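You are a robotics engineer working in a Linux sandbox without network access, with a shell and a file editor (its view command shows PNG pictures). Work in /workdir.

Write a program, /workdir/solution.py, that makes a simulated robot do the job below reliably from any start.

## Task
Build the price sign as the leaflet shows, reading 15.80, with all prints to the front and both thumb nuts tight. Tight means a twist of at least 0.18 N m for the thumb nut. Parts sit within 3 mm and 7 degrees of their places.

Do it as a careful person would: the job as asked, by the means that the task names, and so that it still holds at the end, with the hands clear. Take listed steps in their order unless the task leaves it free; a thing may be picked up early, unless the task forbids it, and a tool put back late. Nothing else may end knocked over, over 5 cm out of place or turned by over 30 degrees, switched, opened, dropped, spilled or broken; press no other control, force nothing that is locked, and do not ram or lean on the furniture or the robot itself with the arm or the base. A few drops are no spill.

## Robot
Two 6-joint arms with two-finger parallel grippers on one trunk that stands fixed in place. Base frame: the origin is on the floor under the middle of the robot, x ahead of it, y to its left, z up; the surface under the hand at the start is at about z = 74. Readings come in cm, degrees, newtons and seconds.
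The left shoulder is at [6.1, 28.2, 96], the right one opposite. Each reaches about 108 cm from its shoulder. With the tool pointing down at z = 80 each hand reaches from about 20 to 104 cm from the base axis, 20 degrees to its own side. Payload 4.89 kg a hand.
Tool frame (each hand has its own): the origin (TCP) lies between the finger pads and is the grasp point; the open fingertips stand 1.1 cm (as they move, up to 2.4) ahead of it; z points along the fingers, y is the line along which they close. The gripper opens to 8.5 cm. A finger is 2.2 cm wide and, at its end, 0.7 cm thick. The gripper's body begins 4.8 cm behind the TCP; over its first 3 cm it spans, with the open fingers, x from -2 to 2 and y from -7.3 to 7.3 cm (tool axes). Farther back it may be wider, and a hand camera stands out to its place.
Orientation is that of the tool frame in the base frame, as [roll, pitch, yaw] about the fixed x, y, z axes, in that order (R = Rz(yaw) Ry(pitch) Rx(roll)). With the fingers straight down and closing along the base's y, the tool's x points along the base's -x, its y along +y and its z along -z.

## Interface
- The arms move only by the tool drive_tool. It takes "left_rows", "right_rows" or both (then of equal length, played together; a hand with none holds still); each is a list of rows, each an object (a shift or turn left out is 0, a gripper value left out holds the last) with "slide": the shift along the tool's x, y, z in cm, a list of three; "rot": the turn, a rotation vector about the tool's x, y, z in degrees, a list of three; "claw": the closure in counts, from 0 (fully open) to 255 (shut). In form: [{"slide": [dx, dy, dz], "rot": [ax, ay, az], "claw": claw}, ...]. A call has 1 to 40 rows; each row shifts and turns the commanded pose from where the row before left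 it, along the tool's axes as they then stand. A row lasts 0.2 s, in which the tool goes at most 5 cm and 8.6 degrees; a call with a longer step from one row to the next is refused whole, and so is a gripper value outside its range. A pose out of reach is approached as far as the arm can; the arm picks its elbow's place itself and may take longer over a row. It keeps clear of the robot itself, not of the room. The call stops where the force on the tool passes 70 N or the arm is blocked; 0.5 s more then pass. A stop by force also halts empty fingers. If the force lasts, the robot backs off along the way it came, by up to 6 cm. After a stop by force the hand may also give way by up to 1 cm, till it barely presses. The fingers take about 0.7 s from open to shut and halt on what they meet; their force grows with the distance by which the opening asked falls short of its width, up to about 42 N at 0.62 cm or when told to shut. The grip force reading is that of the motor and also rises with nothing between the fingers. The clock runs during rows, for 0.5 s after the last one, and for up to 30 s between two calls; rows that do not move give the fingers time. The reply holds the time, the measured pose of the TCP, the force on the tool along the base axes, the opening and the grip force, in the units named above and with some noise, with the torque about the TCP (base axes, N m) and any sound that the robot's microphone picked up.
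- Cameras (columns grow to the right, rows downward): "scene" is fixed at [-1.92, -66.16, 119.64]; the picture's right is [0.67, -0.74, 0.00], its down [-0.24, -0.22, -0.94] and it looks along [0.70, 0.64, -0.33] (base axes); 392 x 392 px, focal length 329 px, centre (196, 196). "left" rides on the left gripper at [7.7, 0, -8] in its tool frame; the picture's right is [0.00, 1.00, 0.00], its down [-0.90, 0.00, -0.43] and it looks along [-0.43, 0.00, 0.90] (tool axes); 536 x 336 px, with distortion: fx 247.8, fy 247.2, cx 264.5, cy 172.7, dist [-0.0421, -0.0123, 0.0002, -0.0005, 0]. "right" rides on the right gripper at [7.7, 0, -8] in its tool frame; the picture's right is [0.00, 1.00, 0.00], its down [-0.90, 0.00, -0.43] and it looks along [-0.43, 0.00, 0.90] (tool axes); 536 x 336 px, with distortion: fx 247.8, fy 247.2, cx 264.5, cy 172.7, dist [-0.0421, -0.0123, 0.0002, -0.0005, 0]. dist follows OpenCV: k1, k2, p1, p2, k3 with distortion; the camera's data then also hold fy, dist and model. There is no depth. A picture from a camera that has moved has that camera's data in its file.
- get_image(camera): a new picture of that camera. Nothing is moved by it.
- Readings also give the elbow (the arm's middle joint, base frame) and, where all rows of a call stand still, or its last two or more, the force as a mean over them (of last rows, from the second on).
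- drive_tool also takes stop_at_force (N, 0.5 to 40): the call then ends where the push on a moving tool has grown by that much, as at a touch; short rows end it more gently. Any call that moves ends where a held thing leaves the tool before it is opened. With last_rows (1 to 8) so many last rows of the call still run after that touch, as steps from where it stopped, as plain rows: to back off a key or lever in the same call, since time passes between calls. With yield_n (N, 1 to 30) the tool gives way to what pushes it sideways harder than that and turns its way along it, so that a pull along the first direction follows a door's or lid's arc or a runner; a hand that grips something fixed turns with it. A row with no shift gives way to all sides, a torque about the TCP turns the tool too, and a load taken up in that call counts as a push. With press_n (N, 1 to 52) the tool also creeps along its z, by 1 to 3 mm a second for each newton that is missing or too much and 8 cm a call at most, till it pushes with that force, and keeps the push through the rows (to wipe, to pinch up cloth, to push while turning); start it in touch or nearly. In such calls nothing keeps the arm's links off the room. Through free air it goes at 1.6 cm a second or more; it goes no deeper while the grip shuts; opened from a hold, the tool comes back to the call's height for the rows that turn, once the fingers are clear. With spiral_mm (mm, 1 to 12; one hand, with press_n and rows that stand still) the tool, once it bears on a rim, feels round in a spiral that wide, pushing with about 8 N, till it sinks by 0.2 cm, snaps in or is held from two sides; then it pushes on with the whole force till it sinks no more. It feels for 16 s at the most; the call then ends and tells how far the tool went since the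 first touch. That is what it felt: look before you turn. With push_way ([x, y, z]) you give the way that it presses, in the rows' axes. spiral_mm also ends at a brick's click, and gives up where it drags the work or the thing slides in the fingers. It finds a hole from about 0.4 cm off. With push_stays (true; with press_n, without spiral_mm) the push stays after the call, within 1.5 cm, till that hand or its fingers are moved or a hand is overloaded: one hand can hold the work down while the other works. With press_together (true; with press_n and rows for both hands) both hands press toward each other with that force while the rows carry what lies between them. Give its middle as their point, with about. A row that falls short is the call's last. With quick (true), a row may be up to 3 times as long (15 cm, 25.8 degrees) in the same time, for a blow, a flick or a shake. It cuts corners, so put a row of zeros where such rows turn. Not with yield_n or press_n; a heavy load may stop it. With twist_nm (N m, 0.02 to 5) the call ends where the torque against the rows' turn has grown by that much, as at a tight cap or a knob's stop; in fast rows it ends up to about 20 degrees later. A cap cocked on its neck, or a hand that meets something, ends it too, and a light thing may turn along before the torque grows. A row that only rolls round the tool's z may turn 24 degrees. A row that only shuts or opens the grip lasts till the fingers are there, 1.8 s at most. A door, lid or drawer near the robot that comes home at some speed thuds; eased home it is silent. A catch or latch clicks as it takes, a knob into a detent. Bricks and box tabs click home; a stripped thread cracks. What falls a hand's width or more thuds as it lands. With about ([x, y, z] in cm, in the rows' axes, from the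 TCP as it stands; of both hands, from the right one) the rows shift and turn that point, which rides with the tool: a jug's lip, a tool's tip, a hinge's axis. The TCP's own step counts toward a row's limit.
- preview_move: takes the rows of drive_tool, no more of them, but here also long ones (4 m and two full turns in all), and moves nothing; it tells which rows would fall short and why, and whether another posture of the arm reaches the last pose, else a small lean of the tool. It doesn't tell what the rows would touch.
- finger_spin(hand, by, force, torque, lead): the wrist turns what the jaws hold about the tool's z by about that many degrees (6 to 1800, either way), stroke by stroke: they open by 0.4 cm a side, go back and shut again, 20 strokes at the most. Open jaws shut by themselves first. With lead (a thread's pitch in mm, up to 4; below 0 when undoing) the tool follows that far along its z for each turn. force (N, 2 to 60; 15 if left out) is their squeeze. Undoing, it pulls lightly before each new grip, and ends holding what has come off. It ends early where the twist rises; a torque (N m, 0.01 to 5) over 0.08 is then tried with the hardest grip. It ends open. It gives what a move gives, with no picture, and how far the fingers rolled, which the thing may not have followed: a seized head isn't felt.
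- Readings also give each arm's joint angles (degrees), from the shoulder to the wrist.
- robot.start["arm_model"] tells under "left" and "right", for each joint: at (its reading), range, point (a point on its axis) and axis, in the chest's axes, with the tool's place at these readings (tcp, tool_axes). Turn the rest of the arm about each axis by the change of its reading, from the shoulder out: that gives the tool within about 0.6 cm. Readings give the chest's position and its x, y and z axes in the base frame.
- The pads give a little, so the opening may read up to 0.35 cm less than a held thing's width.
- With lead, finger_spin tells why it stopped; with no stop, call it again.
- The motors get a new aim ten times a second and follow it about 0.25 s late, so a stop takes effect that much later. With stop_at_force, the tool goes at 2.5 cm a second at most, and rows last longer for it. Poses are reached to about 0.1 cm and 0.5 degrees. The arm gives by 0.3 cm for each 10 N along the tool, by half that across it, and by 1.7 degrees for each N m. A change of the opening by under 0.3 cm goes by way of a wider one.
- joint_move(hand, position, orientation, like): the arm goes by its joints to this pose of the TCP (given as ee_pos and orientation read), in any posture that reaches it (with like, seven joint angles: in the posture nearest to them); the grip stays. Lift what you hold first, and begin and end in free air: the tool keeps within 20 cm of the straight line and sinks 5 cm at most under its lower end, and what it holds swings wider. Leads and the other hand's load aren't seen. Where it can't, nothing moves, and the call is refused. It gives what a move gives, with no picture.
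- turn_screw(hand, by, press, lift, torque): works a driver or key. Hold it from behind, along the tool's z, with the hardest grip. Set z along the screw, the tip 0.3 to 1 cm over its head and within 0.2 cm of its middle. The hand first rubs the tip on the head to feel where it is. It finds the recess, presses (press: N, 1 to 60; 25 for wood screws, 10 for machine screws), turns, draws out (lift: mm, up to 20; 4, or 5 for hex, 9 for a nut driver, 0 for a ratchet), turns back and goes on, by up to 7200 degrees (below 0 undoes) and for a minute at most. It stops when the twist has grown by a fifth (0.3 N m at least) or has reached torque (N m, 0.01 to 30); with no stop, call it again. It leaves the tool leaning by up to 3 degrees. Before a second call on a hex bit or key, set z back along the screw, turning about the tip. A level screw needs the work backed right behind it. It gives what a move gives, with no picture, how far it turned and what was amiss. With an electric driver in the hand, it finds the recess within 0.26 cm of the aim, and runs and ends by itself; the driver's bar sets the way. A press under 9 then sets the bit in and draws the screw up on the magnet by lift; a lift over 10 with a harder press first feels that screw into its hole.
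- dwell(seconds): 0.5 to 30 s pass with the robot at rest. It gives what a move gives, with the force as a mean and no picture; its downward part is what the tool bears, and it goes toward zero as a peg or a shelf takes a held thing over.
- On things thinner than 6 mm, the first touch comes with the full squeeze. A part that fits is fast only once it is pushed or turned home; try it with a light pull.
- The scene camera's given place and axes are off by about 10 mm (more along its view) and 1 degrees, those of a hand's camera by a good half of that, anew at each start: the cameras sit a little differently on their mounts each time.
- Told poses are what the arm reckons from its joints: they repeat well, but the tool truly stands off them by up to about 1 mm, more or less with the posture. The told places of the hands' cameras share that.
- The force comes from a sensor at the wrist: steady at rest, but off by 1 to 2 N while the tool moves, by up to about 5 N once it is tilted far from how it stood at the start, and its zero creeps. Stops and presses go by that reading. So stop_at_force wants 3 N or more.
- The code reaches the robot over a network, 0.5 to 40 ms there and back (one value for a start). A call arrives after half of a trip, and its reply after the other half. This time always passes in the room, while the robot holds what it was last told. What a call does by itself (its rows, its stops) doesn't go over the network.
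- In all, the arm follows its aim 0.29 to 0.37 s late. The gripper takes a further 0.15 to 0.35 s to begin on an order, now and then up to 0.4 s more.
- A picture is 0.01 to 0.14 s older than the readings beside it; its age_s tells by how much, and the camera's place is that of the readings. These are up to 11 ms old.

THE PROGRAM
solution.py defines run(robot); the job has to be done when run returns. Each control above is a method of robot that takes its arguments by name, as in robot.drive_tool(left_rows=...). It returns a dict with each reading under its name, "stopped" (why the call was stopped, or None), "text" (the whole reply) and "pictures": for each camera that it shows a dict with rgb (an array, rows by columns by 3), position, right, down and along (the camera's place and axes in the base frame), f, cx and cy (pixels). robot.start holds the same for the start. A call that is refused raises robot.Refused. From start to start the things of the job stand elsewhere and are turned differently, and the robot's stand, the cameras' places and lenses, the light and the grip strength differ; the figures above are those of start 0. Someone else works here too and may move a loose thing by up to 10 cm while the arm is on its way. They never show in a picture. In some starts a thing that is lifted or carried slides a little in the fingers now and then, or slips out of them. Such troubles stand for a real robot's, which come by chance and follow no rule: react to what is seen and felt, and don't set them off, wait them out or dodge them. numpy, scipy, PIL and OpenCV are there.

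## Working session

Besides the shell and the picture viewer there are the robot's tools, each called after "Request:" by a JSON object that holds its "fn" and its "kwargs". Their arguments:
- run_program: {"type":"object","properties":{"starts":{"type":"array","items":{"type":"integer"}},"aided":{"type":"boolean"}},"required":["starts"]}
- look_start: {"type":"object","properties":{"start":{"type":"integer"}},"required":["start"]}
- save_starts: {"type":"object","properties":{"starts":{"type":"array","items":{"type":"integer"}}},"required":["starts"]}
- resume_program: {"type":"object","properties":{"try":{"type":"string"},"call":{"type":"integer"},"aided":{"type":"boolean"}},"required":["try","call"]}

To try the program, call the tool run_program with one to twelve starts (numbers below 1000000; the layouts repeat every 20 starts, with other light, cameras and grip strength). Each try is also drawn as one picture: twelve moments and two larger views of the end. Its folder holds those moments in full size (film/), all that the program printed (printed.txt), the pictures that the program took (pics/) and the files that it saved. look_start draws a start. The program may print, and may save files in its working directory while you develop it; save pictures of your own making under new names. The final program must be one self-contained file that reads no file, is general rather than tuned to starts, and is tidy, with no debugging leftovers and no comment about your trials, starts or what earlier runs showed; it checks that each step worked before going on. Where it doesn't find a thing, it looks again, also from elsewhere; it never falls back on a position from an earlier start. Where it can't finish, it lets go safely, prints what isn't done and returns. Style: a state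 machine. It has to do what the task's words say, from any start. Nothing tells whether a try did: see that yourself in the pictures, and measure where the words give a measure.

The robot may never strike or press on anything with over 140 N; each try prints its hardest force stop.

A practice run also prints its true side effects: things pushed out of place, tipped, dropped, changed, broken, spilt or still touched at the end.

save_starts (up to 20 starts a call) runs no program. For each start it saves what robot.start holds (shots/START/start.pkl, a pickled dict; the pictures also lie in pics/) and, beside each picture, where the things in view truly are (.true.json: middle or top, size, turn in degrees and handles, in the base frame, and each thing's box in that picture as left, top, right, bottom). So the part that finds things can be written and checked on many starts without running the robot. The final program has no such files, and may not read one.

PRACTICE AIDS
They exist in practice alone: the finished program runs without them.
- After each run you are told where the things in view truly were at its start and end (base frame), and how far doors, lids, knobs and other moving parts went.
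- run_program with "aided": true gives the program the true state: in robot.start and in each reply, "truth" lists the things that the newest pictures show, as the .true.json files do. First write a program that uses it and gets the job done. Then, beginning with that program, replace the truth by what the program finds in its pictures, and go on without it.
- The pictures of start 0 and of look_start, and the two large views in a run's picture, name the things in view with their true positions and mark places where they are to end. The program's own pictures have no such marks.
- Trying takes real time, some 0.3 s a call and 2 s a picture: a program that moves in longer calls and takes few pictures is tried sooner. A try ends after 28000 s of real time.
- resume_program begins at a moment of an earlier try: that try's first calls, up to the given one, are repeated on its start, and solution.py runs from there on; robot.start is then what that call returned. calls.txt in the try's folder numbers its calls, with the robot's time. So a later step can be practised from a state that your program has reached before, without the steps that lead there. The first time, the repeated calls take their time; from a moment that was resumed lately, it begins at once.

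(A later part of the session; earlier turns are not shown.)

```bash
cd /workdir && cat src/e_arm.py
```

```text
# ---------------------------------------------------------------- arms

ROOM = 1.5
SAG = 2.0
SENSOR_LEVER = 0.14
TOUCH_TORQUE = 0.12
SWING_ORDERS = ((0.5, 0.5, 0.5, 0.5, 0.5, 0.5), (0.6, 0, 0, 0, 0, 0), (0, 1, 1, 1, 1, 1))
FELL_SHORT = 'it fell short'


class Trouble(Exception):
    """A step did not go as planned."""


def say(*words):
    print(*words, flush=True)


class Chain:
    """The joints of one arm."""

    def __init__(self, model, chest):
        self.used = [k for k, axis in enumerate(model['axis']) if any(axis)]
        self.rest, self.range = (np.array(model[key], float)[self.used] for key in ('at', 'range'))
        self.points = apply(chest, np.array(model['point'])[self.used])
        self.axes = np.array(model['axis'], float)[self.used] @ chest[:3, :3].T
        self.axes /= np.linalg.norm(self.axes, axis=1, keepdims=True)
        self.tool = chest @ frame(model['tcp'], Rotation.from_matrix(np.array(model['tool_axes']).T).as_matrix())
        self.range[:, 0] += 3
        self.range[:, 1] -= 3
        self.range[2, 0] += 9

    def forward(self, joints):
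        turns = Rotation.from_rotvec(self.axes * np.radians(joints - self.rest)[:, None]).as_matrix()
        R, t = np.eye(3), np.zeros(3)
        points, axes = np.empty((6, 3)), np.empty((6, 3))
        for k in range(6):
            points[k], axes[k] = R @ self.points[k] + t, R @ self.axes[k]
            R = R @ turns[k]
            t = points[k] - R @ self.points[k]
        return frame(t, R) @ self.tool, points, axes

    def solve(self, goal, joints):
        """The joints next to the given ones that reach the goal, and their places; None if there are none."""
        for _ in range(25):
            T, points, axes = self.forward(joints)
            error = np.r_[goal[:3, 3] - T[:3, 3], 20 * cv2.Rodrigues(goal[:3, :3] @ T[:3, :3].T)[0].ravel()]
            if np.abs(error).max() < 0.05:
                inside = (joints > self.range[:, 0]).all() and (joints < self.range[:, 1]).all()
                return (joints, points) if inside else None
            J = np.r_[np.cross(axes, T[:3, 3] - points).T, 20 * axes.T]
            step = np.degrees(np.linalg.solve(J.T @ J + 0.5 * np.eye(6), J.T @ error))
            joints = joints + step * min(1.0, 25 / np.abs(step).max())
        return None


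def hand_balls(opening):
    """The hand, its camera and its wrist as balls (x, y, z, radius) in the tool frame."""
    tip, y = finger_tip(opening), opening / 2
    half = [(x, y + 0.35, tip - z, 0.38) for x in (-0.75, 0.75) for z in (0.38, 1.2, 2.1, 3.0)]
    half += [(0, y + 0.6, tip - z, 0.85) for z in (1.6, 2.8)]
    half += [(x, y + 1.1, tip - 4.4, 1.1) for x in (-1, 1)]
    half += [(0, min(y + 2.8, 5.8), tip - 5.8, 1.6), (0, 5.2, -7.8, 2.0), (0, 2.8, -6.9, 2.0)]
    balls = half + [(x, -y, z, r) for x, y, z, r in half]
    balls += [(0, 0, -z, 4.1) for z in (11.7, 14.5, 17.5, 20.5)]
    return np.array(balls + [(0, 0, -6.9, 2.0), (8.1, 0, -9.0, 2.4), (5, 0, -11, 1.6)])


def bounds(solids):
    """The lowest and the highest corner of a box round the solids."""
    signs = np.array([(x, y, z) for x in (-1, 1) for y in (-1, 1) for z in (-1, 1)])
    corners = np.vstack([apply(s.pose, signs * s.half) for s in solids])
    return corners.min(0), corners.max(0)


def body_balls(body, sag=0.0):
    """A body as small balls, lengthened downward by sag."""
    low, high = bounds(body.solids)
    low[2] -= sag
    grid = np.meshgrid(*(np.linspace(a + 0.15, b - 0.15, max(2, int((b - a) / 1.2) + 1)) for a, b in zip(low, high)))
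    points = apply(body.pose, np.stack(grid, -1).reshape(-1, 3))
    return np.c_[points, np.full(len(points), 0.15)]


class Obstacles:
    """Boxes to keep clear of, and the table."""

    def __init__(self, bodies, floor):
        boxes = [(b.pose @ b.solids[0].pose, *bounds([s.moved(inv(b.solids[0].pose)) for s in b.solids]))
                 for b in bodies]
        frames = np.array([inv(T @ frame((low + high) / 2)) for T, low, high in boxes]).reshape(-1, 4, 4)
        self.turns, self.shifts = frames[:, :3, :3].transpose(0, 2, 1), frames[:, None, :3, 3]
        self.halves = np.array([(high - low) / 2 for _, low, high in boxes]).reshape(-1, 1, 3)
        self.floor = floor

    def distances(self, points):
        outside = np.abs(points.reshape(-1, 3) @ self.turns + self.shifts) - self.halves
        distance = np.linalg.norm(np.maximum(outside, 0), axis=2) + np.minimum(outside.max(2), 0)
        return distance.min(0, initial=99.0).reshape(points.shape[:-1])

    def clearance(self, balls):
        return (self.distances(balls[:, :3]) - balls[:, 3]).min()

    def clearances(self, poses, balls):
        """The least distance of the balls from the boxes and the floor, for each of the poses."""
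        points = balls[:, :3] @ poses[:, :3, :3].transpose(0, 2, 1) + poses[:, None, :3, 3]
        return (np.minimum(self.distances(points), points[..., 2] - self.floor) - balls[:, 3]).min(1)

    def height(self, balls, cruise):
        return (balls[:, 2] - balls[:, 3]).min() - max(self.floor, TABLE_HEIGHT + cruise)


def pieces(bodies):
    """Each solid of the bodies as a body of its own."""
    return [Body([s], body.pose) for body in bodies for s in body.solids]


def between(A, B, count):
    """count poses from A to B, without A."""
    spin = Rotation.from_matrix(A[:3, :3].T @ B[:3, :3]).as_rotvec()
    return [frame(A[:3, 3] + (B[:3, 3] - A[:3, 3]) * k / count,
                  A[:3, :3] @ Rotation.from_rotvec(spin * k / count).as_matrix()) for k in range(1, count + 1)]


def line(A, B, stride=3.5, swing=8.0):
    distance, angle = gap(A, B)
    return between(A, B, max(1, int(np.ceil(max(distance / stride, angle / swing) - 1e-6))))


def rows_through(start, poses):
    """The rows through the poses, and where they end. Rows count in hundredths; each makes up for the one before."""
    rows = []
    for T in poses:
        step = frame_step(inv(start) @ T)
        slide, rot = step[:3].round(2), np.degrees(step[3:]).round(2)
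        rows.append({'slide': slide.tolist(), 'rot': rot.tolist()})
        start = start @ step_frame(np.r_[slide, np.radians(rot)])
    return rows, start


def heading(T):
    """The turn of a hand about the vertical; 0 has its camera toward the robot."""
    return float(np.degrees(np.arctan2(-T[0, 1], T[1, 1])))


def sweep(A, B, about):
    """Poses from A to B on a straight line, turning by the given angle about the vertical."""
    lean = frame(rot=(turn('z', -about) @ B)[:3, :3], pos=B[:3, 3])
    distance, angle = gap(A, lean)
    count = max(1, int(np.ceil(max(distance / 3.5, (angle + abs(about)) / 8.0))))
    return [frame(T[:3, 3], turn('z', about * (k + 1) / count)[:3, :3] @ T[:3, :3])
            for k, T in enumerate(between(A, lean, count))]


class Arm:
    """One arm with its hand and camera."""

    def __init__(self, robot, side):
        self.robot, self.side = robot, side
        start = robot.start
        self.chain = Chain(start['arm_model'][side], frame(start['chest position'], np.array(start['chest axes']).T))
        self.read(start)
        self.aim = self.pose
        self.load, self.held_width = None, 0.0
        picture = robot.get_image(camera=side)['pictures'][side]
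        axes = Rotation.from_matrix(np.column_stack([picture[k] for k in ('right', 'down', 'along')])).as_matrix()
        self.camera = Camera(picture, inv(self.pose) @ frame(picture['position'], axes))

    def read(self, reply):
        def value(name):
            return np.array(reply[f'{self.side}_{name}'], float)

        self.pose = frame(value('ee_pos'), Rotation.from_euler('xyz', value('orientation'), degrees=True).as_matrix())
        self.opening, self.force = float(value('opening')), value('ft_force')
        self.squeeze, self.text = float(value('gripper_force')), reply['text']  # dev
        self.torque = value('torque') + np.cross(SENSOR_LEVER * self.pose[:3, 2], self.force)
        self.joints = value('joint angles')[self.chain.used]
        self.stopped = reply['stopped']

    def look(self):
        rgb = self.robot.get_image(camera=self.side)['pictures'][self.side]['rgb']
        masks = finger_solids(self.opening)
        if self.load is not None:
            masks += [Solid('unknown', self.load.pose @ s.pose, s.half + 0.1, s.is_round) for s in self.load.solids]
        return View(self.camera, rgb, self.pose, masks)

    def drive(self, rows, **options):
        self.read(self.robot.drive_tool(**{f'{self.side}_rows': rows}, **options))
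        if self.stopped:
            self.aim = self.pose
        if self.lost_load:
            raise Trouble('the part slipped out of the fingers')

    @property
    def lost_load(self):
        return self.load is not None and self.opening < self.held_width / 2

    def follow(self, path, **options):
        """Go through the poses, one a row. False if something stopped the arm."""
        for first in range(0, len(path), 40):
            rows, self.aim = rows_through(self.aim, path[first:first + 40])
            self.drive(rows, **options)
            if self.stopped:
                return False
            distance, angle = gap(self.aim, self.pose)
            if distance > 1.0 or angle > 3.0:
                self.aim, self.stopped = self.pose, FELL_SHORT
                return False
        return True

    def slide(self, goal, stride=3.5, **options):
        return self.follow(line(self.aim, goal, stride), **options)

    def feel(self, goal, force=6.0, stride=0.1):
        """Creep to the goal. False if the hand met something on the way."""
        return self.slide(goal, stride, stop_at_force=force)

    def probe(self, goal):
        """Creep to the goal by short calls. A touch at one end of a long part turns it in the fingers with hardly
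        any force, but shows in the torque at the wrist. False if the part met something."""
        free = self.torque
        return all(self.feel(T) and abs((self.torque - free) @ self.pose[:3, 1]) < TOUCH_TORQUE
                   for T in line(self.aim, goal, 0.3))

    def rise(self, height, stride=1.5):
        """Go straight up, also from a touch."""
        self.insist(self.slide(shift(z=height) @ self.aim, stride, stop_at_force=30))

    def settle(self, goal, point=(0, 0, 0), within=0.03):
        """Work against the joints' friction till the point (tool frame) is at its goal, seen from above."""
        for attempt in range(8):
            miss = apply(goal, point) - apply(self.pose, point)
            spin = Rotation.from_matrix(goal[:3, :3] @ self.pose[:3, :3].T).as_rotvec()
            square = np.degrees(np.abs(spin)).max() < 0.25 + 0.03 * attempt
            if square and np.hypot(*miss[:2]) < within * (1 + 0.1 * attempt) and abs(miss[2]) < 0.12:
                break
            gain = 1.0 if np.linalg.norm(miss) > 0.15 else 0.7
            centre = frame(apply(self.aim, point))
            nudge = step_frame(np.r_[gain * miss, (0.0 if square else gain) * spin])
            self.insist(self.slide(centre @ nudge @ inv(centre) @ self.aim, 1.0))

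    def open(self, width, wait=0):
        self.drive([{'claw': int(np.clip(round((8.53 - width) / 0.0334), 0, 255))}] + [{}] * wait)

    def shut(self):
        self.drive([{'claw': 255}])

    def balls(self, T, joint_places, opening=None, load=None):
        """The arm as balls. The forearm's end gets a wider berth where it comes down among the things."""
        balls = hand_balls(self.opening if opening is None else opening)
        if load is not None:
            balls = np.vstack([balls, load])
        elbow, wrist, cross = joint_places[2:5]
        links = [(*(wrist + (elbow - wrist) * k / 5), 5.0 if k < 5 else 7.5) for k in range(1, 6)]
        links += [(*wrist, np.interp(wrist[2] - TABLE_HEIGHT, (17, 21), (9, 5)))]
        links += [(*p, 4.8) for p in (cross, (cross + wrist) / 2, apply(T, (0, 0, -24.2)))]
        return np.vstack([np.c_[apply(T, balls[:, :3]), balls[:, 3]], links])

    def reach(self, goal):
        """The joints and their places at the goal; None if it is out of reach."""
        joints = self.joints.copy()
        bearing = np.degrees(np.arctan2(*(goal[:2, 3] - self.chain.points[0, :2])[::-1]))
        pan = bearing * self.chain.axes[0, 2]
        roll = wrap(pan - heading(goal) * self.chain.axes[0, 2])
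        joints[[0, 1, 2, 3, 4, 5]] = pan, 15, 90, 105, 90, np.clip(roll, -150, 150)
        for extra in (0, -360, 360):
            found = self.chain.solve(goal, joints + [0, 0, 0, 0, 0, extra])
            if found is not None or abs(roll) < 130:
                break
        return found

    def room(self, path, obstacles, joints, enough=-99.0, opening=None, cruise=0.0):
        """The least clearance along the path, and the joints at its end; (-99, None) if it can't be followed.
        With an opening, it is that of an empty hand."""
        load = None if self.load is None or opening is not None else body_balls(self.load, SAG)
        least = 99.0
        for T in path:
            found = self.chain.solve(T, joints)
            if found is None and gap(T, self.aim)[0] < 4:
                found = self.joints, self.chain.forward(self.joints)[1]
            if found is None:
                return -99.0, None
            joints = found[0]
            balls = self.balls(T, found[1], opening, load)
            least = min(least, obstacles.clearance(balls), obstacles.height(balls, cruise) + 1.0)
            if least < enough:
                break
        return least, joints

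    def can_pinch(self, tool, opening, obstacles, room):
        """Whether the open hand has that much room to go in to the pose, and can rise from there."""
        there = self.reach(tool)
        return there is not None and self.reach(shift(z=6) @ tool) is not None and \
            self.room([tool, tool @ shift(z=-6)], obstacles, there[0], opening=opening)[0] > room

    def can_follow(self, path):
        """Whether the robot finds the path in reach and clear of its own body."""
        poses = [path[k] for k in np.unique(np.linspace(0, len(path) - 1, 40).round().astype(int))]
        return 'short' not in self.robot.preview_move(**{f'{self.side}_rows': rows_through(self.aim, poses)[0]})['text']

    def route(self, goal, obstacles, then=()):
        """A free path to the goal, from which the arm can go on through the poses in then; None if there is none."""
        paths = chain(islice(self.arches(goal, obstacles), 3), islice(self.swings(goal, obstacles), 3))
        return next((path for path in paths if self.can_follow(path + list(then))), None)

    def arches(self, goal, obstacles):
        """The free paths to the goal that go up, across (round things, if need be) and down."""
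        there = self.reach(goal)
        if there is None or max(lean_of(self.aim), lean_of(goal)) > 78:
            return
        start = self.aim
        about = wrap(heading(goal) - heading(start))
        wanted = ((there[0][0] - self.joints[0]) - (there[0][5] - self.joints[5])) * self.chain.axes[0, 2]
        about += 360 * round((wanted - about) / 360)
        first = min(ROOM, self.room([start], obstacles, self.joints)[0] - 0.15)
        last = min(ROOM, self.room([goal], obstacles, there[0])[0] - 0.15)
        if last < 0:
            return
        span = goal[:2, 3] - start[:2, 3]
        aside = np.array([-span[1], span[0]]) / max(np.linalg.norm(span), 1e-6)
        lowest = min(start[2, 3], goal[2, 3])
        cruise = 0 if np.linalg.norm(span) < 2 else 9 if self.load is None else 2.5
        options = [(rise, cap, bow) for rise in (0, 3, 6, 9, 12, 16, 20, 25, 31) for cap in (99, 9, 3)
                   for bow in (0, -7, 7, -14, 14) if cap == 99 or cap < rise]
        for rise, cap, bow in sorted(options, key=lambda o: o[0] + 1.5 * abs(o[2]) + 6 * (o[1] < 99)):
            high, over = (shift(z=np.clip(lowest + rise - T[2, 3], 0, cap)) @ T for T in (start, goal))
            across = sweep(high, over, about)
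            if bow or cap < 99:
                half = (len(across) + 1) // 2
                middle = shift(*(aside * bow), max(0, lowest + rise - across[half - 1][2, 3])) @ across[half - 1]
                part = about * half / len(across)
                across = sweep(high, middle, part) + sweep(middle, over, about - part)
            legs = [(line(start, high), first, 0), (across, ROOM, cruise), (line(over, goal), last, 0)]
            joints, path, previous = self.joints, [], start
            for leg, enough, height in legs:
                fine = [T for A, B in zip([previous] + leg, leg) for T in line(A, B, 1.8, 8.5)]
                least, joints = self.room(fine, obstacles, joints, enough, cruise=height)
                if joints is None or least < enough:
                    break
                if max(gap(previous, leg[-1])) > 1e-3:
                    path += leg + [leg[-1]]
                previous = leg[-1]
            else:
                yield path or [goal]

    def posture(self, goal):
        """The joints for a pose in which the tool may point any way; None if there are none."""
        pan = np.degrees(np.arctan2(*(goal[:2, 3] - self.chain.points[0, :2])[::-1])) * self.chain.axes[0, 2]
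        tries = (self.chain.solve(goal, np.array([pan, 15, 95, bend, 90, roll]))
                 for bend in (110, 30, 190) for roll in (0, -90, 90, -160, 160))
        return next((found[0] for found in tries if found is not None and abs(found[0][4] - 90) < 55), None)

    def swings(self, goal, obstacles):
        """For a hand that leans far: the free paths by evenly turning joints to the goal, or to above it and down."""
        here = self.chain.solve(self.aim, self.joints)
        if here is None or max(lean_of(self.aim), lean_of(goal)) < 35:
            return
        enough = min(ROOM, self.room([self.aim], obstacles, self.joints)[0] - 0.15)
        for rise, shares in product((0, 10, 22), SWING_ORDERS):
            there = self.posture(shift(z=rise) @ goal)
            if there is not None:
                via = here[0] + (there - here[0]) * shares
                turns = [joints for A, B in ((here[0], via), (via, there))
                         for joints in np.linspace(A, B, int(np.abs(B - A).sum() / 8) + 2)[1:]]
                poses = [self.chain.forward(joints)[0] for joints in turns] + [goal]
                path = [T for A, B in zip([self.aim] + poses, poses) for T in line(A, B)]
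                if self.room(path, obstacles, self.joints, enough)[0] >= enough:
                    yield path

    def back_off(self, distance):
        self.insist(self.slide(self.aim @ shift(z=-distance), 1.0, stop_at_force=30))

    def travel(self, goal, obstacles, *others):
        """Go to the goal or, if there is no free way to it, to one of the others."""
        for T in (goal, *others):
            path = self.route(T, obstacles)
            if path is not None:
                return self.insist(self.follow(path) or gap(self.pose, T)[0] < 2.5)
        raise Trouble(f'the {self.side} arm has no free way to {np.round(goal[:3, 3], 1)}')

    def insist(self, arrived):
        if not arrived:
            raise Trouble(f'the {self.side} arm was stopped: {self.stopped}')

    def facing(self, target, yaw, distance, lean=0.0, above=8.0):
        """The tool pose from which the camera sees the target at that distance, a little above the picture's middle."""
        R = turn('z', yaw) @ turn('y', lean) @ DOWN
        ray = np.array([0, -np.sin(np.radians(above)), np.cos(np.radians(above))])
        return frame(np.asarray(target) - apply(R @ self.camera.mount, ray * distance), R[:3, :3])
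```

```bash
cd /workdir && cat src/m_job.py | sed -n 1,330p
```

```text
# ---------------------------------------------------------------- the job

class Handling:
    """How a kind of part is handled. grip: height of the grasp point over its foot; width: its size between
    the fingers; seat: height of its place over the table. Over that place, it first meets the sign at entry,
    and has gone in once it is below slack. beside: the way to a bare spot as high as the place."""

    def __init__(self, grip, width, seat, entry, slack, beside=None):
        self.grip, self.width, self.seat, self.entry, self.slack, self.beside = grip, width, seat, entry, slack, beside
        self.hover = max(entry, PLATE + TILE_HEIGHT - seat) + SAG + 1.7


HANDLING = {'tile': Handling(7.0, 0.8, PLATE, 1.2, 0.6, (0, 2.2)), 'post': Handling(14.5, 2.0, PLATE, 2.8, 1.8, (0, 3)),
            'bar': Handling(2.6, 1.8, 8.8, 11.2, 3.0), 'board': Handling(7.2, 0.4, 10.2, 9.8, 3.0),
            'rail': Handling(2.55, 2.4, 17.6, 2.4, 1.0), 'nut': Handling(2.7, 2.56, 18.8, 1.2, 0.85, (3, 0)),
            'star': Handling(8.0, 0.4, 18.8, 1.4, 0.65, (3.5, 0))}
STEPS = [(name, x) for name, x in POCKETS.items()] + \
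        [('post', -POST_X), ('post', POST_X), ('bar', 0), ('board', 0), ('rail', 0),
         ('nut', -POST_X), ('nut', POST_X), ('star', 0)]
HOMES = {'left': planar(31, 38, 112, 0) @ DOWN, 'right': planar(33, -48, 112, 0) @ DOWN}
SURVEY = {'left': ((43, 29, 12), (72, 29, 0), (56, 6, 12)), 'right': ((43, -33, 12), (72, -31, 0), (71, -6, 0))}
UNKNOWN_HEIGHT = TABLE_HEIGHT + 26
NUDGES = ((0, 0.14), (0, -0.14), (0.17, 0), (-0.17, 0))
PROBED_TO = {'bar': 0.25, 'board': 0.25, 'rail': 1.6}
POSE_DOUBT = spread(0.03, 0.03, 0.03, 0.06, 0.06, 0.06)
MOUNT_DOUBT = spread(0.6, 0.6, 0.6, 1.5, 1.5, 1.5)
LEEWAY = {'star': 0.2}
GROOVED = ('bar', 'board')
SLOT_STEPS = step_grid((1.5, 31), STILL, STILL, STILL, STILL, STILL)
SEAT_STEPS = step_grid(STILL, STILL, (1.4, 15), (6, 7), (4, 5), STILL)
ASKEW_STEPS = step_grid((0.3, 3), STILL, (0.6, 5), (4, 3), (21, 15), STILL)
MOST_SETBACKS = 12
MOST_PINCHES = 12
MOST_DOUBTS = 4
MOST_OFFERS = 5
MOST_REFITS = 8
MEETING_SPOTS, MEETING_HEIGHT = [(x, y) for x in (48, 56, 64) for y in (-10, 0, 10)], TABLE_HEIGHT + 27
HELD_STEPS = step_grid((0.6, 7), (0.4, 5), (0.3, 3), (8, 5), STILL, (3, 5))
NUT_TWIST = 0.26
OVERTRAVEL = 0.8


class Grip:
    """A way to hold a part: the arm, the tool's pose in the part's frame, and the turn of the part in its seat."""

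    def __init__(self, arm, flip, lean, height, seat_yaw):
        self.arm, self.seat_yaw, self.key = arm, seat_yaw, (arm.side, flip, lean, seat_yaw)
        self.hold = planar(0, 0, height, flip) @ turn('y', lean) @ DOWN
        self.room, self.score = -99.0, -99.0


def taken(views):
    """Those of the pictures that could be taken."""
    return [view for view in views if view is not None]


class Job:
    """A state machine: each state is a method that returns the name of the next."""

    def __init__(self, robot):
        self.robot, self.scene = robot, Scene()
        self.arms = {side: Arm(robot, side) for side in ('left', 'right')}
        self.state, self.arm = 'survey', self.other(self.surveyor('left'))
        self.floor = UNKNOWN_HEIGHT
        self.base, self.calibrated, self.overview, self.rounds = None, False, [], 0
        self.unread, self.lost, self.resume, self.refound = [], None, None, None
        self.fitted, self.unconfirmed, self.shaken, self.refits = {}, [], False, 0
        self.setbacks, self.doubts, self.failed_grips, self.barred = 0, 0, [], []
        self.part, self.grip, self.side_view = None, None, None
        self.leads, self.false_leads, self.oriented = [], [], False
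        self.pinch, self.pinched, self.giver, self.offers = None, [], None, 0

    def advance(self):
        try:
            self.state = getattr(self, self.state)()
        except (Trouble, self.robot.Refused, ValueError) as trouble:
            if isinstance(trouble, ValueError): note('VALUEERROR', __import__('traceback').format_exc())
            self.state = self.setback(trouble)

    def setback(self, trouble):
        """The state in which to go on after something went wrong."""
        self.count(trouble)
        if self.state in ('give_up', 'finish'):
            return 'end'
        if self.setbacks > MOST_SETBACKS:
            return 'give_up'
        if self.giver is not None and self.arm.load is not None:
            return 'part_hands'
        if self.arm.lost_load:
            return 'recover'
        if self.arm.load is not None:
            return 'set_down' if self.pinch else 'put_back'
        if self.part is not None:
            return 'withdraw'
        return 'search' if self.lost else 'read' if self.unread else 'choose' if self.fitted else 'survey'

    def count(self, trouble):
        say(f'{self.state}: {trouble}')
        note('SETBACK', self.state, trouble)
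        self.setbacks += 1

    # ------------------------------------------------------------ helpers

    @property
    def step(self):
        """The number of the first step that is not done."""
        return min(set(range(len(STEPS) + 1)) - set(self.fitted))

    @property
    def how(self):
        return HANDLING[self.part.kind]

    @property
    def both_arms(self):
        return self.arm, self.other(self.arm)

    def obstacles(self, arm, *skip):
        idle = [Body([box('unknown', (-5, 10.5), both(16), (-40, 2.5))], home)
                for side, home in HOMES.items() if side != arm.side]
        bodies = self.scene.things + self.scene.walls() + (self.scene.hand or idle)
        return Obstacles([body for body in bodies if body not in skip], self.floor)

    def other(self, arm):
        return self.arms['left' if arm.side == 'right' else 'right']

    def use(self, arm):
        """Send the other arm home and go on with this one."""
        if self.arm is not arm:
            self.go_home(self.arm)
        self.arm = arm

    def handicap(self, arm):
        """What speaks against an arm: that it had no way to a viewpoint, or that its camera is overexposed."""
        return 2.0 * self.barred.count(arm) + 1.8 * arm.camera.dazzled

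    def arms_for(self, y):
        """Both arms; first the one against which less speaks, else that on this side of the table."""
        return sorted(self.both_arms, key=lambda arm: (self.handicap(arm), -y * HOMES[arm.side][1, 3]))

    def go_home(self, arm):
        if gap(arm.pose, HOMES[arm.side])[0] > 3:
            arm.travel(HOMES[arm.side], self.obstacles(arm))

    def stand_up(self):
        """Raise the empty hand, and bring it upright if it leans far."""
        arm = self.arm
        arm.slide(shift(z=np.clip(TABLE_HEIGHT + 32 - arm.aim[2, 3], 0, 8)) @ arm.aim, 1.5, stop_at_force=30)
        if lean_of(arm.aim) > 35:
            x, y, z = arm.aim[:3, 3]
            upright = planar(np.clip(x, 42, 65), np.clip(y, -35, 35), max(z, TABLE_HEIGHT + 30), 0) @ DOWN
            arm.travel(upright, self.obstacles(arm), shift(x=15) @ HOMES[arm.side], HOMES[arm.side])

    def peek(self, target, yaw, distances, leans, turns=(0,)):
        """A picture of the target from the first viewpoint that the arm can get to; None if there is none."""
        arm, obstacles = self.arm, self.obstacles(self.arm)
        inward = -np.sign(HOMES[arm.side][1, 3])
        choices = [(i + 1.5 * j + abs(more) / 15 + aside / 5, distance, lean, more, aside)
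                   for i, distance in enumerate(distances) for j, lean in enumerate(leans)
                   for more in turns for aside in (0, 5, 10)]
        for _, distance, lean, more, aside in sorted(choices):
            path = arm.route(shift(y=inward * aside) @ arm.facing(target, yaw + more, distance, lean), obstacles)
            if path is not None:
                arm.follow(path)
                arm.insist(arm.stopped in (None, FELL_SHORT))
                return arm.look()
        return None

    def study(self, *viewpoints):
        view = self.peek(*viewpoints)
        if view is None:
            self.barred.append(self.arm)
            raise Trouble(f'the {self.arm.side} arm has no free way to a viewpoint')
        return view

    def wide_views(self, spot):
        return taken(self.peek((spot[0] + dx, spot[1] + dy, TABLE_HEIGHT), yaw, (38, 43, 34, 49, 54), (lean, lean - 12),
                               (0, 20, -20)) for dx, dy, yaw, lean in ((-3, -9, -10, 0), (3, 9, 10, 15)))

    def surveyor(self, side):
        """The arm that looks over that side of the table."""
        return min(self.arms.values(), key=lambda arm: (arm.camera.dazzled, arm.side != side))

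    def look_over(self):
        """Pictures of the whole table from both hands; each round takes them from elsewhere."""
        back, yaw = ((0, 0), (5, 20), (3, -20))[self.rounds % 3]
        self.rounds, self.overview = self.rounds + 1, []
        for side, spots in SURVEY.items():
            self.use(self.surveyor(side))
            arm, views = self.arm, []
            for x, y, lean in spots:
                y *= 1.0 if arm.side == side else 0.6
                path = arm.route(planar(x - back, y, 109, yaw) @ turn('y', lean) @ DOWN, self.obstacles(arm))
                if path is not None:
                    arm.follow(path)
                    arm.insist(arm.stopped in (None, FELL_SHORT))
                views.append(arm.look())
            if not arm.camera.balanced:
                arm.camera.balance(views, PALETTE[TABLE] / table_colour(views))
            self.overview += views

    def seek(self, thing, then):
        if thing is self.part and (thing.astray or thing.kind not in PATCHES):
            thing.astray = True
            raise Trouble(f'the {thing.name} is not where it was')
        self.count(f'the {thing.name} is not where it was')
        self.lost, self.resume = thing, then
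        return 'search' if self.setbacks <= MOST_SETBACKS else 'give_up'

    def seat(self, yaw, dx=0.0, dy=0.0):
        return self.base.pose @ planar(STEPS[self.step][1] + dx, dy, self.how.seat, yaw)

    def over(self, place, height):
        """The tool's pose that has the held part at that height over a place."""
        return shift(z=height) @ place @ inv(self.arm.load.pose)

    def lower(self, place, entry, clear=0.0):
        """Feel the held part down to a place, slowly from over the entry on, or from the height clear if that is more;
        gives the height at which it stops. Between the posts it stops just short, for a push would spread them."""
        arm, foot, height = self.arm, self.arm.load.pose[:3, 3], max(entry + SAG, clear)
        start = self.over(place, height)
        if start[2, 3] > arm.aim[2, 3]:
            arm.rise(start[2, 3] - arm.aim[2, 3], 0.7)
        if arm.slide(start, 1.0, stop_at_force=8):
            arm.settle(start, foot, 0.05)
            level, kind = shift(z=-height) @ arm.aim, self.part.kind
            probed = kind in PROBED_TO and place[2, 3] > TABLE_HEIGHT + RACK_RIM
            if not probed or (arm.probe(shift(z=PROBED_TO[kind]) @ level) and kind not in GROOVED):
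                arm.feel(shift(z=-OVERTRAVEL) @ level)
        note('stopped', str(arm.stopped)[:20], arm.force, arm.torque, brief(inv(place) @ arm.pose @ arm.load.pose))
        return apply(arm.pose, foot)[2] - place[2, 3]

    def gauge(self, height):
        """Touch the held part, which stopped at that height, down beside its place to learn how far it has slid
        in the fingers."""
        (dx, dy), entry = self.how.beside, self.how.entry
        spot = self.seat(self.grip.seat_yaw, -dx if STEPS[self.step][1] > 0 else dx, dy)
        slid = self.lower(spot, entry, height + entry + 0.3)
        note('SLID', slid)
        if slid > 3.9:
            raise Trouble(f'the {self.part.name} meets something on its way down')
        self.arm.load.pose = self.arm.load.pose @ shift(z=-slid)
        return slid

    def let_go(self, pose, carrier):
        """Open the fingers, at first only so far that they catch the part if it rocks, and rise.
        The star may tip in its pocket, so they close in on it once more without a squeeze."""
        part, arm, width = self.part, self.arm, self.arm.held_width
        part.pose, part.carrier, arm.load = pose, carrier, None
        self.scene.things.append(part)
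        for play in (0.35, 0.15, 0.5) if part.kind == 'star' else (0.35,):
            arm.open(width + play, wait=4)
        arm.open(width + (PINCH_GAP if self.pinch else 1.4))
        if self.pinch or lean_of(arm.pose) > 30:
            arm.back_off(6.0)
        elif part.kind != 'nut' or carrier is not self.base:
            arm.rise(part.height - self.how.grip + 5.0)

    def grips(self, arm):
        """The ways for the arm to hold the part, best first."""
        part, how, options = self.part, self.how, []
        now, later = self.obstacles(arm, part), self.obstacles(arm, part, *self.scene.hand)
        seat_yaws = {'post': (180 * (STEPS[self.step][1] > 0),), 'bar': (0, 180), 'rail': (0, 180), 'nut': (0, 180)}

        def ease(T, obstacles, rise, wanted):
            there = arm.reach(T)
            if there is None or arm.reach(shift(z=rise) @ T) is None:
                return -99.0, -99.0
            joints = there[0]
            room = arm.room([T], obstacles, joints, opening=how.width + 1.4)[0]
            return room, min(room, wanted) - 0.002 * abs(joints[5]) - 0.01 * max(0, 60 - joints[2])

        flips = (180, 0, 90, 270, 45, 135, 225, 315) if part.kind == 'nut' else (180, 0)
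        leans = (0,) if part.kind in ('bar', 'rail', 'nut') else (0, -8, 8, -15, 15, -22, 22)
        for flip, lean, yaw in product(flips, leans, seat_yaws.get(part.kind, (0,))):
            grip = Grip(arm, flip, lean, how.grip, yaw - flip * (part.kind == 'nut'))
            here, first = ease(part.pose @ grip.hold, now, 8, 1.8)
            there, second = ease(self.seat(grip.seat_yaw) @ grip.hold, later, how.hover + 2, 1.0)
            grip.room = min(here, there)
            grip.score = first + second - 0.03 * abs(lean) - 1.5 * self.failed_grips.count(grip.key)
            options.append(grip)
        return sorted(options, key=lambda grip: -grip.score)

    def best_arm(self):
        def fitness(arm):
            across = max(0.0, -np.sign(HOMES[arm.side][1, 3]) * self.part.pose[1, 3])
            return self.grips(arm)[0].score - 0.04 * across + 0.1 * (arm is self.arm) - self.handicap(arm)

        return max(self.arms.values(), key=fitness)

    def near_seat(self, reach):
        return np.linalg.norm(self.part.pose[:2, 3] - self.seat(0)[:2, 3]) < reach

    # ------------------------------------------------------------ states: getting to know the table

    def survey(self):
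        scene = self.scene
        scene.things, self.floor = [], UNKNOWN_HEIGHT
        self.look_over()
        scene.front_edge, scene.left_edge = table_edges(self.overview)
        if self.calibrated:
            return 'inventory'
        for kind in ('base', 'leaflet'):
            scene.discover(kind, scene.map(self.overview), 0.8)
        if not scene.every('base'):
            raise Trouble('the base was not found')
        self.base = scene.every('base')[0]
        Fit(self.overview, {self.base: ON_TABLE}, mount=MOUNT_DOUBT / 2)
        scene.discover('post rack', scene.map(self.overview), 0.8)
        note('edge', scene.front_edge, scene.left_edge, *[f'{t.kind[:5]} {max(m[0] for m in t.matches):.2f}' for t in scene.things if not t.carrier])
        return 'calibrate'

    def calibrate(self):
        """Learn how each camera sits on its hand, from close pictures of the base."""
        scene, base, views = self.scene, self.base, []
        self.floor = TABLE_HEIGHT + (10 if scene.every('post rack') and scene.every('leaflet') else 20)
        for arm in self.both_arms:
            self.use(arm)
            views += taken(self.peek(apply(base.pose, (0, 0, 2)), yaw, (24, 28, 32, 37), (lean, lean - 10))
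                           for yaw, lean in ((-80, 15), (0, -12), (0, 25), (80, 15)))
        mounts = [arm.camera.mount for arm in self.arms.values()]
        Fit(views, {base: ON_TABLE}, scene.around(base), mount=MOUNT_DOUBT, reaches=(16, 10, 6, 3), spacing=7)
        note('label', *[label_shown(views, T) for T in (base.pose, base.pose @ turn('z', 180))])
        base.pose = max((base.pose, base.pose @ turn('z', 180)), key=lambda pose: label_shown(views, pose))
        fit = Fit(views, {base: spread(1, 1, 0.1, 0.05, 0.05, 2)}, scene.around(base), mount=MOUNT_DOUBT,
                  slip=POSE_DOUBT, reaches=(3, 2))
        note('base', brief(base.pose), *[fit.support(base, v) for v in views])
        good = [v.camera for v in views if fit.support(base, v) > 0.6]
        if any(good.count(arm.camera) < 3 for arm in self.arms.values()):
```

```bash
cd /workdir && cat src/m_job.py | sed -n 330,650p
```

```text
        if any(good.count(arm.camera) < 3 for arm in self.arms.values()):
            for arm, mount in zip(self.arms.values(), mounts):
                arm.camera.mount = mount
            raise Trouble('the close pictures of the base do not agree')
        self.calibrated = True
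        return 'inventory'

    def inventory(self):
        scene = self.scene
        scene.things, strictness = [self.base], max(0.7, 1 - 0.1 * self.setbacks)
        scene.discover('leaflet', scene.map(self.overview))
        area = scene.map(self.overview)
        for kind in scene.missing():
            scene.discover(kind, area, strictness)
        note('found', scene.missing(), *[f'{t.kind[:5]} {max(m[0] for m in t.matches):.2f}' for t in scene.things[1:] if not t.carrier])
        check(self, 'inventory')
        if set(scene.missing()) - ({'leaflet'} if self.setbacks > 1 else set()):
            raise Trouble('not found: ' + ', '.join(scene.missing()))
        self.floor = TABLE_HEIGHT
        self.unread = [t for kind in ('tile rack', 'star rack', 'board rack') for t in scene.every(kind)]
        return 'read'

    def read(self):
        """Read the prints in one rack, which also tells which side is the front."""
        scene, rack = self.scene, self.unread[0]
        self.use(self.arms_for(rack.pose[1, 3])[0])
        yaw = yaw_of(rack.pose) + 90 + (0, 12, -12)[self.setbacks % 3]
        view = self.study(apply(rack.pose, (0, 0, 4)), yaw, (24, 28), (-22, -12, 0), (0, 15, -15, 30, -30))
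        support = scene.refine(rack, [view], 1.6)
        if support < SURE:
            return self.seek(rack, 'read')
        parts = scene.riders(rack)
        names = [read_front(view, part) for part in parts]
        note('read', rack.kind, support, names)
        if not any(names):
            scene.move(rack, rack.pose @ turn('z', 180))
        if not all(names):
            raise Trouble(f'the prints in the {rack.name} were not read')
        for part, name in zip(parts, names):
            part.label(name)
            part.print = print_on(view, part)
        self.unread, self.barred = self.unread[1:], []
        absent = {name for name, _ in STEPS} - {t.name for t in scene.things}
        if absent and not self.unread:
            self.unread = scene.every('tile rack')
            raise Trouble('no tile reads ' + ', '.join(sorted(absent)))
        if self.unread:
            return 'read'
        self.setbacks = 0
        return 'choose'

    def search(self):
        """Find a thing that has been moved: from above its old place, else from all over the table."""
        scene, thing = self.scene, self.lost
        x, y = thing.pose[:2, 3]
        yaws = (0,) if thing.kind == 'nut' else yaw_of(thing.pose) + np.arange(-75, 76, 3)
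        views = self.wide_views((x, y))
        found = bool(views) and scene.locate(thing, Map(views, (x - 32, x + 32), (y - 32, y + 32)), yaws, 0.9, 13.0)
        note('search', thing.kind, found, [(round(m[0], 2), brief(m[2])[[0, 1, 5]]) for m in thing.matches], error(self, thing))
        if not found and self.arm.load is None:
            self.look_over()
            found = scene.locate(thing, scene.map(self.overview), yaws, 0.85)
        if not found:
            self.resume = 'read' if self.unread else 'choose'
            if thing is self.part:
                thing.astray, self.lost = True, None
            raise Trouble(f'the {thing.name} was not found')
        if self.resume == 'choose' and self.part and self.setbacks > 1:
            self.part.astray |= np.linalg.norm(thing.pose[:2, 3] - (x, y)) < 1
        self.lost, self.refound = None, thing
        return self.resume

    # ------------------------------------------------------------ states: one part after the other

    def choose(self):
        if self.step == len(STEPS):
            return 'finish'
        if self.lost is not None:
            return 'search'
        name, x = STEPS[self.step]
        if self.part is None and self.shaken and self.refits < MOST_REFITS:
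            return 'inspect'
        if self.part is None:
            spot = apply(self.base.pose, (x, 0, 0))
            waiting = [t for t in self.scene.things if t.name == name and not t.placed]
            self.part = min(waiting, key=lambda t: np.linalg.norm(t.pose[:3, 3] - spot))
        if self.giver is not None:
            return 'hand_over'
        if self.part.astray:
            return 'recover'
        self.use(self.best_arm())
        return 'find'

    def find(self):
        """Look at the part from the side."""
        part = self.part
        yaw = 0 if part.root.kind == 'nut' else wrap(yaw_of(part.root.pose) + 90, 180)
        self.side_view = self.study(apply(part.pose, (0, 0, 0.6 * part.height)), yaw, (20, 24, 28, 34), (0, -10),
                                    (0, 25, -25, 50, -50))
        support = self.scene.refine(part.root, [self.side_view], 1.2)
        note('found', self.arm.side, support, error(self, part))
        return 'approach' if support > SURE else self.seek(part.root, 'choose')

    def approach(self):
        """Bring the open fingers over the part, and measure it from there."""
        scene, part, arm, how = self.scene, self.part, self.arm, self.how
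        arm.open(how.width + 2.4)
        rise = part.height - how.grip + (7.5 if part.kind in ('bar', 'rail') else 4.0)
        for self.grip in self.grips(arm)[:6]:
            path = arm.route(shift(z=rise) @ part.pose @ self.grip.hold, self.obstacles(arm))
            if path is not None and self.grip.room > 0.1:
                break
            self.failed_grips.append(self.grip.key)
        else:
            part.astray |= self.setbacks > 1
            raise Trouble(f'the {arm.side} hand has no free way to the {part.name}')
        arm.insist(arm.follow(path))
        view = arm.look()
        check(self, 'above')
        body, views = scene.whole(part.root), [self.side_view, view]
        fit = Fit(views, {body: spread(1, 1, 0.05, 0.1, 0.1, 3)}, scene.around(part.root), slip=POSE_DOUBT,
                  reaches=(5, 3, 2.5))
        supports = [fit.support(body, v) for v in views]
        if (supports[1] if part.astray else min(supports)) < 0.35:
            note('above', *supports)
            return self.seek(part.root, 'choose')
        told = view.tool @ inv(view.slip) @ inv(view.tool) @ body.pose
        scene.move(part.root, planar(*told[:3, 3], yaw_of(told)))
        note('above', self.grip.key, self.grip.room, *supports, error(self, part))
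        if part.carrier not in (None, self.base):
            scene.align(views, part.carrier)
            support, miss = scene.measure(part, views, SLOT_STEPS, spread(0.5, 0.03, 0.03, 0.1, 0.1, 0.3))
            note('own', support, brief(miss))
            if support < 0.3 and self.setbacks:
                part.astray = True
                return self.seek(part, 'choose')
            if abs(miss[0, 3]) > 0.25 and part.kind != 'post':
                part.pose = part.pose @ shift(miss[0, 3])
        if part.kind == 'nut' and part.carrier is self.base:
            return 'tighten'
        angle = groove_turn(views, part) if part.kind == 'post' else 0
        if angle:
            part.pose = part.pose @ turn('z', angle)
            self.count('the groove of the post faces another way')
            return 'approach' if self.setbacks <= MOST_SETBACKS else 'give_up'
        return 'grasp'

    def grasp(self):
        part, arm, how = self.part, self.arm, self.how
        goal = planar(*part.pose[:3, 3], yaw_of(part.pose)) @ self.grip.hold
        arm.open(how.width + (3.0 if part.carrier is self.base else 1.4))
        arm.insist(arm.slide(shift(z=1.5) @ goal, 1.0, stop_at_force=8) and arm.feel(goal, 8, 0.3))
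        arm.settle(goal, within=0.08)
        arm.shut()
        if not how.width - 0.3 < arm.opening < how.width + 0.3:
            raise Trouble(f'the fingers did not close on the {part.name}')
        note('gripped', arm.opening, arm.squeeze, arm.force)
        if part.home is None and not part.astray:
            part.home = part.carrier, inv(part.root.pose) @ part.pose if part.carrier else part.pose
        part.astray = False
        self.scene.things.remove(part)
        arm.load = Body(part.solids, frame((inv(arm.pose) @ part.pose)[:3, 3] * (1, 0, 1), self.grip.hold[:3, :3].T))
        arm.held_width = how.width
        if self.giver is not None:
            return 'part_hands'
        depth = how.entry + 1.5 if self.near_seat(1.5) else 4.0 if part.kind == 'post' else 3.0
        arm.insist(arm.slide(shift(z=depth) @ arm.aim, 0.5, stop_at_force=12))
        look(self, 'lifted')
        return 'carry'

    def carry(self):
        """Bring the part over its place and see that the base is still there; a broad part would hide it."""
        arm, obstacles = self.arm, self.obstacles(self.arm)
        near = np.sign(apply(inv(self.base.pose), arm.chain.points[0])[1])
        for aside in (7 * near, -7 * near, 0) if self.part.kind in ('bar', 'rail') else (0,):
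            path = arm.route(self.over(self.seat(self.grip.seat_yaw, 0, aside), self.how.hover), obstacles)
            if path is not None:
                break
        else:
            raise Trouble(f'the {arm.side} arm has no free way to the sign')
        arm.insist(arm.follow(path))
        found = self.scene.confirm(self.base, arm.look())
        check(self, 'carried')
        note('base', float(found), error(self, self.base))
        if not found and self.refound is not self.base:
            return self.seek(self.base, 'carry')
        if aside:
            arm.insist(arm.slide(self.over(self.seat(self.grip.seat_yaw), self.how.hover), 2.0))
        return 'insert'

    def insert(self):
        """Feel the part down into its place. If it stops early, see whether it only hangs lower in the fingers;
        if one end caught on a post, move it away from that; else try a little to each side."""
        part, how, arm = self.part, self.how, self.arm
        nudges, dx, dy, stride, free = list(NUDGES), 0.0, 0.0, 0.0, arm.torque
        for _ in range(7):
            place = self.seat(self.grip.seat_yaw, dx, dy)
            height = self.lower(place, how.entry)
            if height > how.slack and how.beside and height - self.gauge(height) < how.slack:
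                height = self.lower(place, how.entry)
            look(self, 'inserted')
            if height < 0.15 - OVERTRAVEL:
                raise Trouble(f'nothing bears the {part.name}')
            if height < how.slack:
                self.let_go(self.seat(self.grip.seat_yaw), self.base)
                return 'tighten' if part.kind == 'nut' else 'verify'
            tipping = (arm.torque - free) @ self.base.pose[:3, 1]
            note('tipping', tipping)
            if part.kind in GROOVED and abs(tipping) > 0.7 * TOUCH_TORQUE:
                stride = -stride / 2 if stride * tipping < 0 else stride or 0.14 * np.sign(tipping)
                dx += stride
            elif nudges:
                dx, dy = nudges.pop(0)
            else:
                break
        raise Trouble(f'the {part.name} does not go in')

    def tighten(self):
        """Spin the nut down, then make sure by a slow turn that it holds the twist."""
        arm, how = self.arm, self.how
        goal = shift(z=0.5) @ self.part.pose @ self.grip.hold
        arm.open(how.width + 1.4)
        arm.insist(arm.feel(goal, 12, 0.3))
        arm.settle(goal, within=0.06)
        for calls in range(7):
            arm.read(self.robot.finger_spin(hand=arm.side, by=1800, force=15, torque=0.35, lead=1.0))
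            arm.aim = arm.pose
            note('spin', arm.text.split('\n')[-3:], brief(arm.pose))
            if arm.stopped or calls > 1:
                arm.shut()
                if arm.opening < how.width - 0.5:
                    raise Trouble('the nut is not on its stud')
                before = heading(arm.pose)
                arm.follow(between(arm.aim, arm.aim @ turn('z', 30), 30), twist_nm=NUT_TWIST)
                tight = 'torque grew' in (arm.stopped or '')
                note('check', arm.opening, str(arm.stopped)[:150], before - heading(arm.pose))
                arm.open(how.width + 1.4)
                if tight:
                    arm.rise(4.0)
                    return 'verify'
        raise Trouble('the nut does not get tight')

    def verify(self):
        """Measure from above and from the side how the part sits in the sign."""
        scene, part = self.scene, self.part
        target, yaw = apply(part.pose, (0, 0, 0.5 * part.height)), wrap(yaw_of(self.base.pose) + 90, 180)
        views = taken([self.arm.look(), self.peek(target, yaw, (24, 28, 33), (-22, -10), (0, 20, -20, 40, -40))])
        check(self, 'verify')
        scene.align(views, self.base)
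        share, miss = scene.measure(part, views, SEAT_STEPS, spread(0.15, 0.1, 0.5, 2, 1.5, 1))
        middle = np.array([0, 0, part.height / 2])
        offset = np.abs(apply(miss, middle) - middle).max()
        leans = [scene.post_lean(post, views) for post in scene.every('post') if part.kind in GROOVED]
        angle = gap(miss, np.eye(4))[1] + (part.kind == 'post' and groove_turn(views, part) or 0)
        note('verify', share, brief(miss), np.array(leans), error(self, part))
        if share < 0.35 or offset > LEEWAY.get(part.kind, 0.25) or angle > 6 or np.abs(leans).max(initial=0) > 0.2:
            note('VERIFY FAILED')
            self.doubts += 1
            if self.doubts <= MOST_DOUBTS:
                part.astray = share < 0.35 or offset > 1.0
                part.pose = part.pose @ miss if part.astray else self.seat(self.grip.seat_yaw, 0.8 * sum(leans))
                raise Trouble(f'the {part.name} does not sit right')
            self.unconfirmed.append(part.name)
        self.fitted[self.step], part.placed, self.part = part, True, None
        self.shaken |= self.step == len(POCKETS)
        self.setbacks, self.doubts, self.refound = 0, 0, None
        self.failed_grips, self.barred, self.false_leads, self.pinched = [], [], [], []
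        return 'choose'

    def inspect(self):
        """After the last tile and after a fall, see whether a fitted part has been knocked askew;
        such a part is fitted anew."""
        scene, yaw, self.shaken = self.scene, wrap(yaw_of(self.base.pose) + 90, 180), False
        views = taken(self.peek(apply(self.base.pose, (0, 0, 6)), yaw + more, (28, 32, 37), (-22, -10), (0, 15, -15))
                      for more in (-25, 25))
        scene.align(views, self.base)
        for step, part in list(self.fitted.items()) if len(views) > 1 else ():
            share, miss = scene.measure(part, views, ASKEW_STEPS, spread(0.3, 0.1, 0.3, 2, 4, 1))
            note('inspect', part.name, share, brief(miss), error(self, part))
            if share < 0.2 or (share > 0.35 and tilt_of(miss) > 4):
                say(f'inspect: the {part.name} is askew')
                part.placed, part.astray, self.refits = False, share < 0.2 or abs(miss[0, 2]) > 0.1, self.refits + 1
                part.pose = part.pose @ miss if part.astray else part.pose
                del self.fitted[step]
        return 'choose'

    # ------------------------------------------------------------ states: putting things right

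    def withdraw(self):
        """Open the empty fingers and rise, to begin the step anew."""
        arm = self.arm
        if self.grip is not None:
            self.failed_grips.append(self.grip.key)
        arm.open(max(arm.opening + 0.6, self.how.width + 1.4))
        self.stand_up()
        return 'choose'

    def put_back(self):
        """Set the part down, so that it can be measured and taken afresh."""
        scene, part, arm = self.scene, self.part, self.arm
        if self.setbacks > 2:
            self.failed_grips.append(self.grip.key)
        arm.rise(np.clip(TABLE_HEIGHT + 36 - arm.aim[2, 3], 0, 3), 0.7)
        if part.kind == 'post' or part.home is None:
            carrier, place = None, scene.free_places(part, shift(z=TABLE_HEIGHT), arm.pose @ arm.load.pose)[0]
        else:
            carrier, place = part.home
        hover = self.how.hover if part.kind == 'tile' else 5.5
        arm.travel(self.over(place if carrier is None else carrier.pose @ place, hover), self.obstacles(arm))
        if carrier is not None:
            scene.confirm(carrier, arm.look())
            place = carrier.pose @ place
        self.lower(place, 0.0 if carrier is None else RACK_RIM - RACK_FLOOR)
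        self.let_go(place, carrier)
        return 'choose'
```

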